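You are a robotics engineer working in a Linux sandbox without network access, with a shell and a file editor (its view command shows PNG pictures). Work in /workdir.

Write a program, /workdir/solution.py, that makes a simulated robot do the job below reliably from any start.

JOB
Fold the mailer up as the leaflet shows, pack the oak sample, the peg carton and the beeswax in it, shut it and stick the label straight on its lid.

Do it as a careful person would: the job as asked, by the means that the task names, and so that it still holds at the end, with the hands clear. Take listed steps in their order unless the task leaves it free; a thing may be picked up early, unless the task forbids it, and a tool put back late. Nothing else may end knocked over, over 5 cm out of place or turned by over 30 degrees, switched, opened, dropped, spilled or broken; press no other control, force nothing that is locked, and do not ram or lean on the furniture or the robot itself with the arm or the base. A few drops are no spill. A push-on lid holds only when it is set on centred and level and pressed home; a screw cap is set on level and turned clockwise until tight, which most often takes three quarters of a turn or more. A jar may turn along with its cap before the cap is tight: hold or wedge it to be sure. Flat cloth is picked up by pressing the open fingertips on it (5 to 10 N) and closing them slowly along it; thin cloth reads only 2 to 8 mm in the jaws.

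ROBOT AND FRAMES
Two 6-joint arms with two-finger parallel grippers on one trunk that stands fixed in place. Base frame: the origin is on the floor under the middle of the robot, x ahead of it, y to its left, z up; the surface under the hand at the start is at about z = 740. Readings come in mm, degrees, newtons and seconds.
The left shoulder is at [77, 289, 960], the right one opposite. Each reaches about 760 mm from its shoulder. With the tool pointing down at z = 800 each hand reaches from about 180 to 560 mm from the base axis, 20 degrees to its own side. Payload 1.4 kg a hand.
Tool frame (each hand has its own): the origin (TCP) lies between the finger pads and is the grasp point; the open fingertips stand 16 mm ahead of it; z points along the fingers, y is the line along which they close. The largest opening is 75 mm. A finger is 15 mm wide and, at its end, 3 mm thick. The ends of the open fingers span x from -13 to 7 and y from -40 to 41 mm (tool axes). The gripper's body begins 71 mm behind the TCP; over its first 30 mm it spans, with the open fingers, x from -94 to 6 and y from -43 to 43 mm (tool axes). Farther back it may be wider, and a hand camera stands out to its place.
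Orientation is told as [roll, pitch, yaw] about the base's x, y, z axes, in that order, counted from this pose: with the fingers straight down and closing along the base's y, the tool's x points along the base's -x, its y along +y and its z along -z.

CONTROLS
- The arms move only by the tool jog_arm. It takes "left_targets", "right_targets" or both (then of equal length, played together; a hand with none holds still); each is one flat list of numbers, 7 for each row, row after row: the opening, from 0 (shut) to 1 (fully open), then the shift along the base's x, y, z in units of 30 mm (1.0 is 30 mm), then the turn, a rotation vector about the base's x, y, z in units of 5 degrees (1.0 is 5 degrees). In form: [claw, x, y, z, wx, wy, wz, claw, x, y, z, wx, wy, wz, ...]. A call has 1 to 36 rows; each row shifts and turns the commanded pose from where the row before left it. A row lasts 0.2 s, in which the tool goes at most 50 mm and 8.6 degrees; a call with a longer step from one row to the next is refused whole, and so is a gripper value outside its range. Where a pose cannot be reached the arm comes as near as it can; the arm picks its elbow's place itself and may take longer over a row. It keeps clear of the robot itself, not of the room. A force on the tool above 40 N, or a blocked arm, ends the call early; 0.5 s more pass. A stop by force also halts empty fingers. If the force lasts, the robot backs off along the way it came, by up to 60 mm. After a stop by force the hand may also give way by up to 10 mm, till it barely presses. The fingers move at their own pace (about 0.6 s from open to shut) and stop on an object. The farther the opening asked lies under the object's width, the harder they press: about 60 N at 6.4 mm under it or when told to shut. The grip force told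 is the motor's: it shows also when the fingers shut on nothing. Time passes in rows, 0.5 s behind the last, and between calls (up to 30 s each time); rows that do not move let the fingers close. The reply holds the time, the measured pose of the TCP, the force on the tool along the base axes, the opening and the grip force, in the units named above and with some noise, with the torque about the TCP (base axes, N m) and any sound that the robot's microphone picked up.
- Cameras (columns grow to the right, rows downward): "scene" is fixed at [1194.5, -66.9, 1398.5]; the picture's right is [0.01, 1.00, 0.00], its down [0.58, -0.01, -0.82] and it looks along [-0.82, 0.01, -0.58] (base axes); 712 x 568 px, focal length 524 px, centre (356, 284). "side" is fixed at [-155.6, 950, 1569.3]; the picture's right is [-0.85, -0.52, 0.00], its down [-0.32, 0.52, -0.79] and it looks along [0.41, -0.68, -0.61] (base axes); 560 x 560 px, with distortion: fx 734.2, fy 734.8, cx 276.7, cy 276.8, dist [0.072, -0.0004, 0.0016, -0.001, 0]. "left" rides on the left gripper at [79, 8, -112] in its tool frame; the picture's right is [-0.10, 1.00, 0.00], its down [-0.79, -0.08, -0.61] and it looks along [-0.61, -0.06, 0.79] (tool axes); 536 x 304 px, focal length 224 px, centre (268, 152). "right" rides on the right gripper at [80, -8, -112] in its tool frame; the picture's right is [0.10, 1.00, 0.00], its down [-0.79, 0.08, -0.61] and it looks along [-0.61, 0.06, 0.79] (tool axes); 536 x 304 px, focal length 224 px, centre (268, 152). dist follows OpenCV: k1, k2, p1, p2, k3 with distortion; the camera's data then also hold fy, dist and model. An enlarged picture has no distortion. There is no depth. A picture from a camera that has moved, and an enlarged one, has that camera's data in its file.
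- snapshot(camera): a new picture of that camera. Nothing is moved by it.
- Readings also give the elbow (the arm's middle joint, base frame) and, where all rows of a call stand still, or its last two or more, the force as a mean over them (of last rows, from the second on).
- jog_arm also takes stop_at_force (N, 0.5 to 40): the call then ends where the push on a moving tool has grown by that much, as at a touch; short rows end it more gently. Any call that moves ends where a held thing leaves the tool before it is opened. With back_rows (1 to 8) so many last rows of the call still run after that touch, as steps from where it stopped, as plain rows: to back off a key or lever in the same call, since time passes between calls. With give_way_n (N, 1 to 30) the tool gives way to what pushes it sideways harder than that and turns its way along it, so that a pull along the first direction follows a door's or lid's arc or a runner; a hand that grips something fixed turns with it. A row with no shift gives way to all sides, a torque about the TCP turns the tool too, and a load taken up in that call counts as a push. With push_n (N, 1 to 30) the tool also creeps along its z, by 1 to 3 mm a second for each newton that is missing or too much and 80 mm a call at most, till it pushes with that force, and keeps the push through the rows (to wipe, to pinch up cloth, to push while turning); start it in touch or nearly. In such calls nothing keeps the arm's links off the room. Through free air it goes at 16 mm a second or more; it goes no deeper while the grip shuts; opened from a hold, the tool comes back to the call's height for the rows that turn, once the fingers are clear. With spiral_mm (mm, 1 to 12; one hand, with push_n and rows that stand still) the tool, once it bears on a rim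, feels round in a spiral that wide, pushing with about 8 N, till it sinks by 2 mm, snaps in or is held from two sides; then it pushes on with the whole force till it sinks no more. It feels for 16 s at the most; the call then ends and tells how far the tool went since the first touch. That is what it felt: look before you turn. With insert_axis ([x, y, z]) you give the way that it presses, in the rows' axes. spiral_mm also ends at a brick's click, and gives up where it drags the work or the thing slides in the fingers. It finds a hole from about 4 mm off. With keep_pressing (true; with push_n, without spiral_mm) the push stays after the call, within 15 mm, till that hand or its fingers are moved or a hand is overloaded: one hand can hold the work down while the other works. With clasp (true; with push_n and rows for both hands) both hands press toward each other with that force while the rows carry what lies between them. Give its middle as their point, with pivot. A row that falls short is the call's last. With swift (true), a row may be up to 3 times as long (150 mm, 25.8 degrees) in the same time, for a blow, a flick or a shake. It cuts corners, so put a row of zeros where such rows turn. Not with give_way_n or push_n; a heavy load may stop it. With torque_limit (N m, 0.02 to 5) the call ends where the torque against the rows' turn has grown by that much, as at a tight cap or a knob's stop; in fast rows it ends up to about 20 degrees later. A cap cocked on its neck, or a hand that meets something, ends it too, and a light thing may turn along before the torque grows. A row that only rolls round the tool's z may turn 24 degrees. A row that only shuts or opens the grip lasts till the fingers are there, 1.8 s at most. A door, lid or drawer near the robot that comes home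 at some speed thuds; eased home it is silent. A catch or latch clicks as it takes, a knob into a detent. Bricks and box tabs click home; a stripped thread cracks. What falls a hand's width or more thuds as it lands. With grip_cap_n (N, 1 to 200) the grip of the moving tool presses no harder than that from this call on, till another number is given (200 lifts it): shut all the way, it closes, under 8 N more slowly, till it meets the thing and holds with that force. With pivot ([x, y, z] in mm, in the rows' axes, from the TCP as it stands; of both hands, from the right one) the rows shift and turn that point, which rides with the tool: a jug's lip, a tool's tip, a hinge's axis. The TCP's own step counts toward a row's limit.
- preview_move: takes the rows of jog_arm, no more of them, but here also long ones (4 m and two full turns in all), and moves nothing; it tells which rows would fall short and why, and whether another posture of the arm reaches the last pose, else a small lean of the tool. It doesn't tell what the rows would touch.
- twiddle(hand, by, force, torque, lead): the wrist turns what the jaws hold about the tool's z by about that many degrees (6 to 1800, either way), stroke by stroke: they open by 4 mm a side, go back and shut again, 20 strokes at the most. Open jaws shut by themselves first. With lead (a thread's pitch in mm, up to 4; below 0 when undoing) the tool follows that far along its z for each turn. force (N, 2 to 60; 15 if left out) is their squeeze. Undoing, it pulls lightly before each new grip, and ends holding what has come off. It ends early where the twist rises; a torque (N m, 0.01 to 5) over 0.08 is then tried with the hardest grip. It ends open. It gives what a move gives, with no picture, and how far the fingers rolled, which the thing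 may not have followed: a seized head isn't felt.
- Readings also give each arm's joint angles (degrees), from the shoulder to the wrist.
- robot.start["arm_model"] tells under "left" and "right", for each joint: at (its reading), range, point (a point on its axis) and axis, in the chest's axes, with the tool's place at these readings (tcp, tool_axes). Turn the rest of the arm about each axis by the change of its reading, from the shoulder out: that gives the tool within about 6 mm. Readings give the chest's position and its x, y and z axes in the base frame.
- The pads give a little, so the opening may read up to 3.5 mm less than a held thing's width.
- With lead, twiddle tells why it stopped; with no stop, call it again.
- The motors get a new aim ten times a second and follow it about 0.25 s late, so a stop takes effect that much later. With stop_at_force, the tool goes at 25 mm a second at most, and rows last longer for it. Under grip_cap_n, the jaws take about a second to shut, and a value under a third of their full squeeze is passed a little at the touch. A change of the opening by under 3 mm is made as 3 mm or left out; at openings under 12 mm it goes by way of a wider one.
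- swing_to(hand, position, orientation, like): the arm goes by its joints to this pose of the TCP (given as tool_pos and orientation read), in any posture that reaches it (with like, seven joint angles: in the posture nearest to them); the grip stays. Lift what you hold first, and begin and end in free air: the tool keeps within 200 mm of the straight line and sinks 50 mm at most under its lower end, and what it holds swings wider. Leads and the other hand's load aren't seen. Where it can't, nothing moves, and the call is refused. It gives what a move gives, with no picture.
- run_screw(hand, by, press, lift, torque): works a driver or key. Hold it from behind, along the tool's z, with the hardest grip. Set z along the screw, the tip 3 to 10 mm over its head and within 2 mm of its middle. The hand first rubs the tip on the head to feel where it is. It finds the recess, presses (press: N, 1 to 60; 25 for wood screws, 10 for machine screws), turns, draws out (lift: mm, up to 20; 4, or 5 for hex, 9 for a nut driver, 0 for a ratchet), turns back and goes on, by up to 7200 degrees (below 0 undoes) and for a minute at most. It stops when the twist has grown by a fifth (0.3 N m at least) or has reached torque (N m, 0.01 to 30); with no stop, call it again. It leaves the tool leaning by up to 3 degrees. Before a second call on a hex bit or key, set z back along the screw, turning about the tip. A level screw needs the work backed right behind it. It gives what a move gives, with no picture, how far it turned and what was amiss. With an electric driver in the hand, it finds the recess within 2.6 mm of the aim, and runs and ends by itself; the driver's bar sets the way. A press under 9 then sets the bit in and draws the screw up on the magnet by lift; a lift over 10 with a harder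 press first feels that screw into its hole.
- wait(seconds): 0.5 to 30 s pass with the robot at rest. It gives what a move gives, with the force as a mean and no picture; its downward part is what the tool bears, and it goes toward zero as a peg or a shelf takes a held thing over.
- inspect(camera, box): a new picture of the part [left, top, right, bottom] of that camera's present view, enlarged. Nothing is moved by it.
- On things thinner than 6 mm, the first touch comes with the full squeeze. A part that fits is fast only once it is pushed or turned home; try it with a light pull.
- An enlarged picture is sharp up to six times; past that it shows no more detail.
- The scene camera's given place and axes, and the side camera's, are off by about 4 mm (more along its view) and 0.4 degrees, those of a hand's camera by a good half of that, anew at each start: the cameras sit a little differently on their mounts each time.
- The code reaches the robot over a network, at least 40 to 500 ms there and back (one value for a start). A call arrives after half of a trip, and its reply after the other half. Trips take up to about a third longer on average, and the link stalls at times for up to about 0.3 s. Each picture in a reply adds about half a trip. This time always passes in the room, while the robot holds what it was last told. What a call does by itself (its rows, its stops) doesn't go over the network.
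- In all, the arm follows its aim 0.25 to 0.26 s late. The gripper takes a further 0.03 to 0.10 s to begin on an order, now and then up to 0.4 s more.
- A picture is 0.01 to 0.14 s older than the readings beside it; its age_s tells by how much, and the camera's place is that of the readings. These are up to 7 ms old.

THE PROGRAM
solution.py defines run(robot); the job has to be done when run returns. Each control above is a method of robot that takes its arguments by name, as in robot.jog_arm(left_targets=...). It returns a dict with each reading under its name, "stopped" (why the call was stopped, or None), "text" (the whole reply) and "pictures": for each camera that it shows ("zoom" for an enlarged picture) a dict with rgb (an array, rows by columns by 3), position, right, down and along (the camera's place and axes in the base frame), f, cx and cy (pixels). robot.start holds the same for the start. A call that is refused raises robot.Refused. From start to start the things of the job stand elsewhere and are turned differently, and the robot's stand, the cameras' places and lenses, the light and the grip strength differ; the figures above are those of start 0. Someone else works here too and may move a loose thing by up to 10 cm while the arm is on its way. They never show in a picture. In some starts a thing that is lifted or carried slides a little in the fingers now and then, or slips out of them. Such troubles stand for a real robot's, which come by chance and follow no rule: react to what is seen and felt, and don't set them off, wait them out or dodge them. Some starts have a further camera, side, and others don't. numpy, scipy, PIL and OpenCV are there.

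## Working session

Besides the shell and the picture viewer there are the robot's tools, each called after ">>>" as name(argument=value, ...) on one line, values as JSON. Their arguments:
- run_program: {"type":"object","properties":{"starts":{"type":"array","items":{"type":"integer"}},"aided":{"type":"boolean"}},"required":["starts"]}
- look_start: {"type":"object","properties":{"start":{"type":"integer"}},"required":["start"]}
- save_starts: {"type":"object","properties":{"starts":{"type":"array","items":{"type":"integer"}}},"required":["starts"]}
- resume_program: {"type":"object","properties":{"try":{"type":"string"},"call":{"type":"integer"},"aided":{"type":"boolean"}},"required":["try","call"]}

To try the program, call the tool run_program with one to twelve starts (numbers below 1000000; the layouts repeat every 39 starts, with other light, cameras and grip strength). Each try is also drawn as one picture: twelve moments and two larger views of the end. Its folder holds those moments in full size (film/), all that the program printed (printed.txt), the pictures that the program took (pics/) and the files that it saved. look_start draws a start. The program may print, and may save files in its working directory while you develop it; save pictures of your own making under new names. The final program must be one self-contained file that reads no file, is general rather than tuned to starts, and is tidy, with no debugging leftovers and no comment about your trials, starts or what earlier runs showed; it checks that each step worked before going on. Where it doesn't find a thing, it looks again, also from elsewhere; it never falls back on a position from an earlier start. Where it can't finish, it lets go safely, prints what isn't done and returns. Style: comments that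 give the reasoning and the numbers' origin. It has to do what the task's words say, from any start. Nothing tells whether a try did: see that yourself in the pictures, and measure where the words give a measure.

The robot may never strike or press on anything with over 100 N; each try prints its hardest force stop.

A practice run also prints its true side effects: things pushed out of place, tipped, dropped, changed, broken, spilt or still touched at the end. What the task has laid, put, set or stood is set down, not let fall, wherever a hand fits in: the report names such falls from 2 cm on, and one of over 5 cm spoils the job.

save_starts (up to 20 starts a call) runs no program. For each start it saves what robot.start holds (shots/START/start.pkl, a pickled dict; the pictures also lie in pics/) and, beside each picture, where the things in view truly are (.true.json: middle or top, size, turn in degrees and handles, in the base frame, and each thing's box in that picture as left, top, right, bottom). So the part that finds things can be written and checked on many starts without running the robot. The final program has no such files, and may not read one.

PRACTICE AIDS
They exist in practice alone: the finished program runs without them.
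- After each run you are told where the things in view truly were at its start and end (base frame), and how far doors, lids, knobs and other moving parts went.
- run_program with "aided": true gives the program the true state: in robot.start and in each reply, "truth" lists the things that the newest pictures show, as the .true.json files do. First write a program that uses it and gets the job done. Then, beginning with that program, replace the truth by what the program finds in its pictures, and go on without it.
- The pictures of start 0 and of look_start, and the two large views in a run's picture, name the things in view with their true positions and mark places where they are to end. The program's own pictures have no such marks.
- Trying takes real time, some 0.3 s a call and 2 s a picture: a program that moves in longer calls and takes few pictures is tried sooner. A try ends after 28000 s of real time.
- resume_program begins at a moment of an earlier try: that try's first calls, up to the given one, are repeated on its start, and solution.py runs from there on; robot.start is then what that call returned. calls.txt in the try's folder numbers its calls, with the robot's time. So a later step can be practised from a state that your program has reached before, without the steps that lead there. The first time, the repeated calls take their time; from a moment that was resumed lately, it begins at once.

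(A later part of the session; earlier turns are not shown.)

```bash
cd /workdir; ls; wc -l src/*.py; cat mk.sh
```

```text
__pycache__
body.py
bx.sh
caps.py
capsfit.py
ckpt
dv.py
fake.py
lg.sh
lib0.py
mk.sh
mont.py
old
ov.py
pics
plan.py
runs
shots
sl.sh
solution.py
src
start0
t1.py
t10.py
t11.py
t12.py
t13.py
t14.py
t15.py
t16.py
t17.py
t18.py
t19.py
t2.py
t20.py
t21.py
t22.py
t3.py
t5.py
t6.py
t7.py
t8.py
t9.py
tmp
tools.py
  197 src/a_geo.py
  211 src/b_see.py
  150 src/c_world.py
  221 src/d_move.py
   93 src/e_work.py
  153 src/f_push.py
  222 src/g_fold.py
  141 src/h_shut.py
   92 src/y_dev.py
   48 src/z_exp.py
 1528 total
#!/bin/bash
# usage: mk.sh [experiment file] -> solution.py
cd /workdir; cat src/[a-y]_*.py ${1:-src/z_exp.py} > solution.py; python3 -m py_compile solution.py
```

```bash
cd /workdir; cat src/a_geo.py src/d_move.py
```

```text
import re

import cv2
import numpy as np
from scipy.spatial.transform import Rotation

X, Y, Z = np.eye(3)
TABLE = 740.0
CARD = 3.0
HANDS = ("left", "right")


# ---------------------------------------------------------------- poses (4 x 4, mm and degrees)

def unit(v):
    return np.asarray(v, float) / np.linalg.norm(v)


def pose(R, p):
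    T = np.eye(4)
    T[:3, :3], T[:3, 3] = R, p
    return T


def shift(x=0.0, y=0.0, z=0.0):
    return pose(np.eye(3), (x, y, z))


def spin(axis, degrees, about=(0, 0, 0)):
    """A turn about the line through `about` along the unit vector `axis`."""
    x, y, z = axis
    K = np.array([[0, -z, y], [z, 0, -x], [-y, x, 0]])
    R = np.eye(3) + np.sin(np.radians(degrees)) * K + (1 - np.cos(np.radians(degrees))) * K @ K
    return pose(R, about - R @ about)


def nudge(six, about):
    """A turn by the rotation vector six[3:] about a point, then a shift by six[:3]."""
    angle = np.linalg.norm(six[3:])
    return shift(*six[:3]) @ spin(six[3:] / max(angle, 1e-12), angle, about)


def between(A, B):
    """The shift and the rotation vector that take pose A to pose B."""
    return np.r_[B[:3, 3] - A[:3, 3], Rotation.from_matrix(B[:3, :3] @ A[:3, :3].T).as_rotvec(degrees=True)]


def inverse(T):
    return pose(T[:3, :3].T, -T[:3, :3].T @ T[:3, 3])


def apply(T, points):
    return np.asarray(points, float) @ T[:3, :3].T + T[:3, 3]


def cos(degrees):
    return np.cos(np.radians(degrees))


def sin(degrees):
    return np.sin(np.radians(degrees))


# ---------------------------------------------------------------- the blank

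def mirrored(half):
    return half + [(-u, v) for u, v in reversed(half)]


def blank_panels():
    """name -> (parent, point on the crease, crease axis, outline), as the blank lies flat."""
    notch = [(11 * cos(a), -127.5 + 11 * sin(a)) for a in (70, 35, 0)]
    corner = [(55 + 22 * cos(a), 283 + 22 * sin(a)) for a in (0, 22, 45, 68, 90)]
    panels = {
        "floor": (None, (0, 0), X, mirrored([(93.2, -59), (93.2, 59)])),
        "front": ("floor", (0, -59), -X, mirrored(notch + [(90.3, -127.5), (90.3, -59)])),
        "back": ("floor", (0, 59), X, mirrored([(90.3, 59), (90.3, 128)])),
        "lid": ("back", (0, 128), X, mirrored([(82.4, 128), (82.4, 243)])),
        "tuck": ("lid", (0, 243), X, mirrored([(77, 243)] + corner)),
    }
    ear = [(90, 62), (141, 62), (144, 65), (144, 110.5), (119, 124), (90, 125.3)]
    one_side = {
        "front ear": ("front", 90, [(u, -v) for u, v in ear]),
        "back ear": ("back", 90, ear),
        "outer": ("floor", 93.2, [(93.2, -60.2), (162.3, -60.2), (162.3, 60.2), (93.2, 60.2)]),
        "top": ("outer", 162.3, [(162.3, -56.3), (169.2, -56), (169.2, 56), (162.3, 56.3)]),
        "inner": ("top", 169.2, [(169.2, -56), (235.3, -52.8), (235.3, 52.8), (169.2, 56)]),
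        "wing": ("lid", 81.7, [(81.7, 130.5), (91, 131.4), (99.3, 134.6), (111.2, 142.7), (124, 155.2),
                               (136.6, 171.6), (141, 179.4), (141, 214.5), (81.7, 236)]),
    }
    for side, s in (("right", 1), ("left", -1)):
        for name, (parent, crease, outline) in one_side.items():
            parent = f"{side} {parent}" if parent in one_side else parent
            panels[f"{side} {name}"] = (parent, (s * crease, 0), -s * Y, [(s * u, v) for u, v in outline])
    return {name: (parent, np.array([*at, CARD / 2]), axis, np.array([(u, v, CARD / 2) for u, v in outline]))
            for name, (parent, at, axis, outline) in panels.items()}


PANELS = blank_panels()
CREASES = list(PANELS)[1:]


def panel_frames(floor, angles):
    """name -> the pose that carries the flat blank's coordinates to where that panel is."""
    frames = {"floor": floor}
    for name in CREASES:
        parent, at, axis, _ = PANELS[name]
        frames[name] = frames[parent] @ spin(axis, angles.get(name, 0.0), at)
    return frames


def lineage(name):
    """The creases between the floor and a panel."""
    return [] if name == "floor" else lineage(PANELS[name][0]) + [name]


def panel_map():
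    """Which panel (counted from 1) each square millimetre of the flat blank belongs to."""
    owner = np.zeros((640, 640), np.uint8)
    for k, (_, _, _, outline) in enumerate(PANELS.values()):
        cv2.fillPoly(owner, [np.round((outline[:, :2] + 320) * 8).astype(np.int32)], k + 1, shift=3)
    return owner


OWNER = panel_map()


def owner_at(points):
    ij = np.clip(np.nan_to_num(points[..., :2]) + 320.5, 0, 639).astype(int)
    return OWNER[ij[..., 1], ij[..., 0]]


def edge_samples():
    """A point every 4 mm round each panel: its panel, place and outward normal, and whether the edge is cut."""
    panel, points, normals = [], [], []
    for k, (_, _, _, outline) in enumerate(PANELS.values()):
        following = np.roll(outline, -1, 0)
        sense = np.sign(np.cross(outline, following)[:, 2].sum())
        for a, b in zip(outline, following):
            n = max(1, int(np.linalg.norm(b - a) / 4))
            panel += [k] * n
            points += [a + (b - a) * (i + 0.5) / n for i in range(n)]
            normals += [sense * np.cross(unit(b - a), Z)] * n
    panel, points, normals = np.array(panel), np.array(points), np.array(normals)
    cut = np.ones(len(panel), bool)
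    for k, (parent, at, axis, _) in enumerate(PANELS.values()):
        if parent:
            on_crease = np.linalg.norm(np.cross(points - at, axis), axis=1) < 1
            beside = owner_at(points + 2 * normals) == k + 1
            cut &= ~(on_crease & ((panel == k) | beside))
    return panel, points, normals, cut


EDGE_PANEL, EDGE_POINT, EDGE_NORMAL, EDGE_CUT = edge_samples()


# ---------------------------------------------------------------- kinematics

REAL_JOINTS = [0, 1, 3, 4, 5, 6]


class Chain:
    """Kinematics of one arm, from the table in robot.start."""

    def __init__(self, start, hand):
        model = start["arm_model"][hand]
        chest = pose(np.array(start["chest axes"], float).T, start["chest position"])
        self.at = np.array(model["at"])[REAL_JOINTS]
        self.limits = np.array(model["range"])[REAL_JOINTS]
        self.points = apply(chest, np.array(model["point"])[REAL_JOINTS])
        self.axes = np.array([unit(chest[:3, :3] @ a) for a in np.array(model["axis"])[REAL_JOINTS]])
        self.tool = chest @ pose(Rotation.from_matrix(np.array(model["tool_axes"]).T).as_matrix(), model["tcp"])

    def forward(self, q):
        """The tool's pose, and each joint's point and axis."""
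        T, points, axes = np.eye(4), np.zeros((6, 3)), np.zeros((6, 3))
        for k in range(6):
            points[k], axes[k] = T[:3, :3] @ self.points[k] + T[:3, 3], T[:3, :3] @ self.axes[k]
            T = T @ spin(self.axes[k], q[k] - self.at[k], self.points[k])
        return T @ self.tool, points, axes

    def jacobian(self, q):
        """mm and degrees at the TCP for each degree of each joint."""
        tool, points, axes = self.forward(q)
        return np.vstack([np.radians(np.cross(axes, tool[:3, 3] - points)).T, axes.T])

    def solve(self, tool, q):
        """The joint angles for a pose, sought from q on, and how far they miss it (a degree counts as 4 mm)."""
        weight = np.array([1, 1, 1, 4, 4, 4.0])
        for _ in range(40):
            miss = between(self.forward(q)[0], tool) * weight
            if np.abs(miss).max() < 0.05:
                break
            J = self.jacobian(q) * weight[:, None]
            step = np.linalg.solve(J.T @ J + 0.05 * np.eye(6), J.T @ miss)
            q = np.clip(q + step * min(1, 20 / np.abs(step).max()), *self.limits.T)
        return q, np.abs(miss).max()


# ---------------------------------------------------------------- moving

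OPEN = 75.0
ROW = 0.2
# Degrees that each joint gives for a newton metre.
GIVE = np.array([0.72, 0.72, 0.72, 5.7, 5.7, 5.7])


class Hindered(Exception):
    """A step did not go as it should."""


class Aim:
    """Where a hand is to be: its true pose, its opening, and the force that it is to put on the tool point `at`."""

    def __init__(self, tool, width, force=(0, 0, 0), at=(0, 0, 16)):
        self.tool, self.width, self.force, self.at = tool, width, np.array(force, float), np.array(at, float)

    def moved(self, T):
        return Aim(T @ self.tool, self.width, T[:3, :3] @ self.force, self.at)

    def but(self, width=None, force=None):
        return Aim(self.tool, self.width if width is None else width, self.force if force is None else force, self.at)

    def mirrored(self):
        flip = np.diag([-1.0, 1, 1, 1]) @ self.tool @ np.diag([1.0, -1, 1, 1])
        return Aim(flip, self.width, self.force * (-1, 1, 1), self.at * (1, -1, 1))

    def toward(self, other, share):
        tool = nudge(between(self.tool, other.tool) * share, self.tool[:3, 3]) @ self.tool
        return Aim(tool, other.width, self.force + (other.force - self.force) * share, other.at)


def aim(point, camera, lean=(0, 0), width=0.0, force=(0, 0, 0), at=(0, 0, 16)):
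    """The hand with its point `at` on `point`, fingers down, the camera's side toward the bearing `camera`,
    and its top leant toward +u and then toward +v by `lean`."""
    turn = spin(-X, lean[1]) @ spin(Y, lean[0]) @ spin(Z, camera) @ spin(X, 180)
    return Aim(shift(*point) @ turn @ shift(*-np.array(at, float)), width, force, at)


def fingertip(width, finger=0):
    """The corners of a fingertip (+1 or -1 along the tool's y), or of both (0)."""
    sides = [s * (width / 2 + y) for s in ([finger] if finger else [1, -1]) for y in (0, 4.5)]
    return np.array([(x, y, 16.3) for x in (-8.5, 7) for y in sides])


def touch(point, way, camera, lean=(0, 0), width=0.0, force=(0, 0, 0), finger=0):
    """As `aim`, with the fingertip that leads along `way` just touching the plane across it at `point`."""
    corners = fingertip(width, finger)
    middle = corners.mean(0)
    turn = aim(point, camera, lean).tool[:3, :3]
    ahead = ((corners - middle) @ turn.T @ way).max()
    return aim(np.array(point) - ahead * np.array(way), camera, lean, width, force, middle)


def finger_skin(width, finger):
    """Points on the edges of a finger's last 44 mm (or of both fingers'), from its outline in the pictures."""
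    z = np.arange(16.3, -28, -1.5)
    slope, back = np.interp(-z, (-16.3, 0, 20, 33), (-8.5, -19.5, -32, -48)), np.interp(-z, (-16.3, 0, 12, 28), (4.5, 5.5, 8, 14))
    return np.concatenate([np.c_[x + 0 * z, s * (width / 2 + y) + 0 * z, z] for s in ([finger] if finger else [1, -1])
                           for x, y in ((7, 0), (7, back), (-8.5, back), (slope, 0), (slope, 4.5))])


def against(panel, frame, spot, camera, lean, width=0.0, finger=0, force=(0, 0, 0)):
    """The hand with its fingertip behind `spot` of a panel, so near that the finger touches the outer face.
    `force` is told in the flat blank's axes."""
    tip = fingertip(width, finger).mean(0)
    hand = aim(apply(frame, (*spot, 0)), camera, lean, width, frame[:3, :3] @ force, tip)
    skin = apply(inverse(frame) @ hand.tool, finger_skin(width, finger))
    over = skin[owner_at(skin) == list(PANELS).index(panel) + 1, 2].max()
    return hand.moved(shift(*-over * frame[:3, 2]))


def hooked(frame, edge, inward, camera, lean, tip, overlap=0.0, along=0.0, across=0.0, width=0.0):
    """The hand with its point `tip` reaching `overlap` past a panel's edge, behind its outer face. It pushes
    `along` the panel (`inward` from the edge) and `across` it."""
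    inward, normal = frame[:3, :3] @ inward, frame[:3, 2]
    hand = aim(apply(frame, (*edge, 0)), camera, lean, width, along * inward + across * normal, tip)
    fingers = hand.tool[:3, 2]
    return hand.moved(shift(*overlap * (fingers if fingers @ normal < 0 else inward)))


class Arm:
    """Turns aims into rows. The joints stick till the command leads them by a certain angle, which is learnt."""

    def __init__(self, world, hand, start):
        self.world, self.hand, self.chain = world, hand, world.chains[hand]
        self.lead = np.outer([-1, 1], [0.3, 1.0, 0.8, 0.6, 0.6, 0.4])
        self.way, self.adrift = np.zeros(6), False
        self.read(start)
        self.command, self.aim, self.aim_q = self.told, Aim(self.tool(), OPEN), self.q

    def read(self, reply):
        turn = Rotation.from_euler("xyz", reply[self.hand + "_orientation"], degrees=True).as_matrix()
        self.told = pose(turn @ np.diag([-1.0, 1, -1]), reply[self.hand + "_tool_pos"])
        self.q = self.chain.solve(self.told, np.array(reply[self.hand + "_joint angles"])[REAL_JOINTS])[0]
        self.width = reply[self.hand + "_width"]
        self.force = np.array(reply[self.hand + "_contact_force"])

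    def tool(self):
        return self.world.correction(self.hand, self.q, self.way) @ self.told

    def torques(self, q, goal):
        wrench = np.r_[goal.force, np.cross(goal.tool[:3, :3] @ goal.at, goal.force) * np.radians(1)]
        return wrench @ self.chain.jacobian(q) / np.radians(1) / 1000

    def row(self, goal):
        q = self.aim_q
        for _ in range(2):
            q = self.chain.solve(inverse(self.world.correction(self.hand, q, self.way)) @ goal.tool, q)[0]
        told = inverse(self.world.correction(self.hand, q, self.way)) @ goal.tool
        load = GIVE * self.torques(q, goal)
        change = q - self.aim_q + 0.3 * (load - GIVE * self.torques(self.aim_q, self.aim))
        self.way = np.clip(self.way + change / 0.1, -1, 1)
        lead = self.lead.mean(0) + (self.lead[1] - self.lead[0]) / 2 * self.way + load
        command = self.chain.forward(q + lead)[0] @ inverse(self.chain.forward(q)[0]) @ told
        step = between(self.command, command)
        self.command, self.aim, self.aim_q = command, goal, q
        n = int(max(np.linalg.norm(step[:3]) / 48, np.linalg.norm(step[3:]) / 8.3)) + 1
        return [[goal.width / OPEN, *(step[:3] / n / 30), *(step[3:] / n / 5)]] * n

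    def learn(self):
        lead = self.chain.solve(self.command, self.q)[0] - self.q
        for side, moved in enumerate((self.way < -0.99, self.way > 0.99)):
            self.lead[side, moved] += 0.7 * np.clip(lead - self.lead[side], -0.8, 0.8)[moved]

    def restart(self):
        """Lets the next move set out from where the hand is, not from where it was to be."""
        self.aim, self.aim_q = Aim(self.tool(), self.aim.width), self.q


class Rig:
    """The robot, as told in the world's true frame."""

    def __init__(self, robot):
        self.robot = robot
        self.world = World(robot.start)
        self.arms = {hand: Arm(self.world, hand, robot.start) for hand in HANDS}
        for hand in HANDS:
            self.world.mounts[hand] = find_mount(View(robot.start["pictures"][hand]), hand)[0]

    def call(self, tool, **arguments):
        return getattr(self.robot, tool)(**arguments)

    def play(self, paths, speed, rest=0, carrying=False, **options):
        """Takes each hand through its aims (the hands' n-th aims together) at `speed` mm a second."""
        marks, last = [], {hand: self.arms[hand].aim for hand in paths}
        for k in range(max(map(len, paths.values()))):
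            ends, count = {hand: path[min(k, len(path) - 1)] for hand, path in paths.items()}, 1
            for hand, end in ends.items():
                change = between(last[hand].tool, end.tool)
                length = max(np.linalg.norm(change[:3]), np.linalg.norm(change[3:]) * 3,
                             np.linalg.norm(end.force - last[hand].force) * 2)
                count = max(count, length / (speed * ROW), np.linalg.norm(change[3:]) / 7.5)
            count = int(np.ceil(count - 0.05))
            marks += [{hand: last[hand].toward(end, (i + 1) / count) for hand, end in ends.items()} for i in range(count)]
            last = ends
        marks += [last] * rest
        while marks:
            rows, ends = {hand: [] for hand in marks[0]}, [0]
            while len(ends) <= len(marks) and ends[-1] < 30:
                for hand, mark in marks[len(ends) - 1].items():
                    rows[hand] += self.arms[hand].row(mark)
                ends.append(max(map(len, rows.values())))
                for made in rows.values():
                    made += [[made[-1][0]] + [0] * 6] * (ends[-1] - len(made))
            reply = self.call("jog_arm", **options, **{
                hand + "_targets": [float(x) for row in made for x in row] for hand, made in rows.items()})
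            for arm in self.arms.values():
                arm.read(reply)
            done, stop = len(ends) - 1, reply["stopped"] or "out of reach" in reply["text"] and "a pose was out of reach"
            if stop:
                holding = {hand: arm.aim for hand, arm in self.arms.items() if hand not in rows and arm.aim.force.any()}
                for hand in HANDS if reply["stopped"] else rows:
                    self.arms[hand].command, self.arms[hand].adrift = self.arms[hand].told, True
                    self.arms[hand].restart()
                # Card that slips from the jaws, where it was only being bent, is no reason to give up.
                if carrying or "left the tool" not in stop:
                    raise Hindered(stop)
                done = min(np.searchsorted(ends, int(re.search(r"row (\d+)", stop)[1])), len(marks) - 1)
                marks = [{**mark, **holding} for mark in marks]
            marks = marks[done:]
        return reply

    def go(self, speed=170, within=None, **paths):
        """Through free air; with `within`, it corrects till the fingertips are so many mm from the last aims."""
        for _ in range(4):
            for hand in paths:
                self.arms[hand].restart()
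            self.play(paths, speed, rest=1 if within else 0)
            for hand in paths:
                self.arms[hand].learn()
            paths = {hand: path[-1:] for hand, path in paths.items() if within and np.linalg.norm(
                apply(self.arms[hand].tool(), path[-1].at) - apply(path[-1].tool, path[-1].at)) > within}
            if not paths:
                break

    def anchor(self, hand):
        """A stop leaves the commanded pose unknown; in free air, a swing to where the hand is sets it anew."""
        arm = self.arms[hand]
        turn = Rotation.from_matrix(arm.told[:3, :3] @ np.diag([-1.0, 1, -1])).as_euler("xyz", degrees=True)
        arm.command, arm.adrift = arm.told, False
        arm.read(self.call("swing_to", hand=hand, position=arm.told[:3, 3].tolist(), orientation=turn.tolist()))

    def push(self, speed=50, rest=0, **paths):
        """In touch with something: the lag tells nothing about the joints' friction then."""
        return self.play(paths, speed, rest)

    def view(self, name, picture=None):
        view = View(picture or self.call("snapshot", camera=name)["pictures"][name])
        view.name = name
        if name in HANDS:
            view.q, view.way = self.arms[name].q, self.arms[name].way
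        self.world.place(view)
        view.hidden = np.maximum(*(hand_mask(view, arm.tool(), arm.width) for arm in self.arms.values()))
        return view

    def look(self, *names, **options):
        return self.world.fit([self.view(name) for name in names], **options)
```

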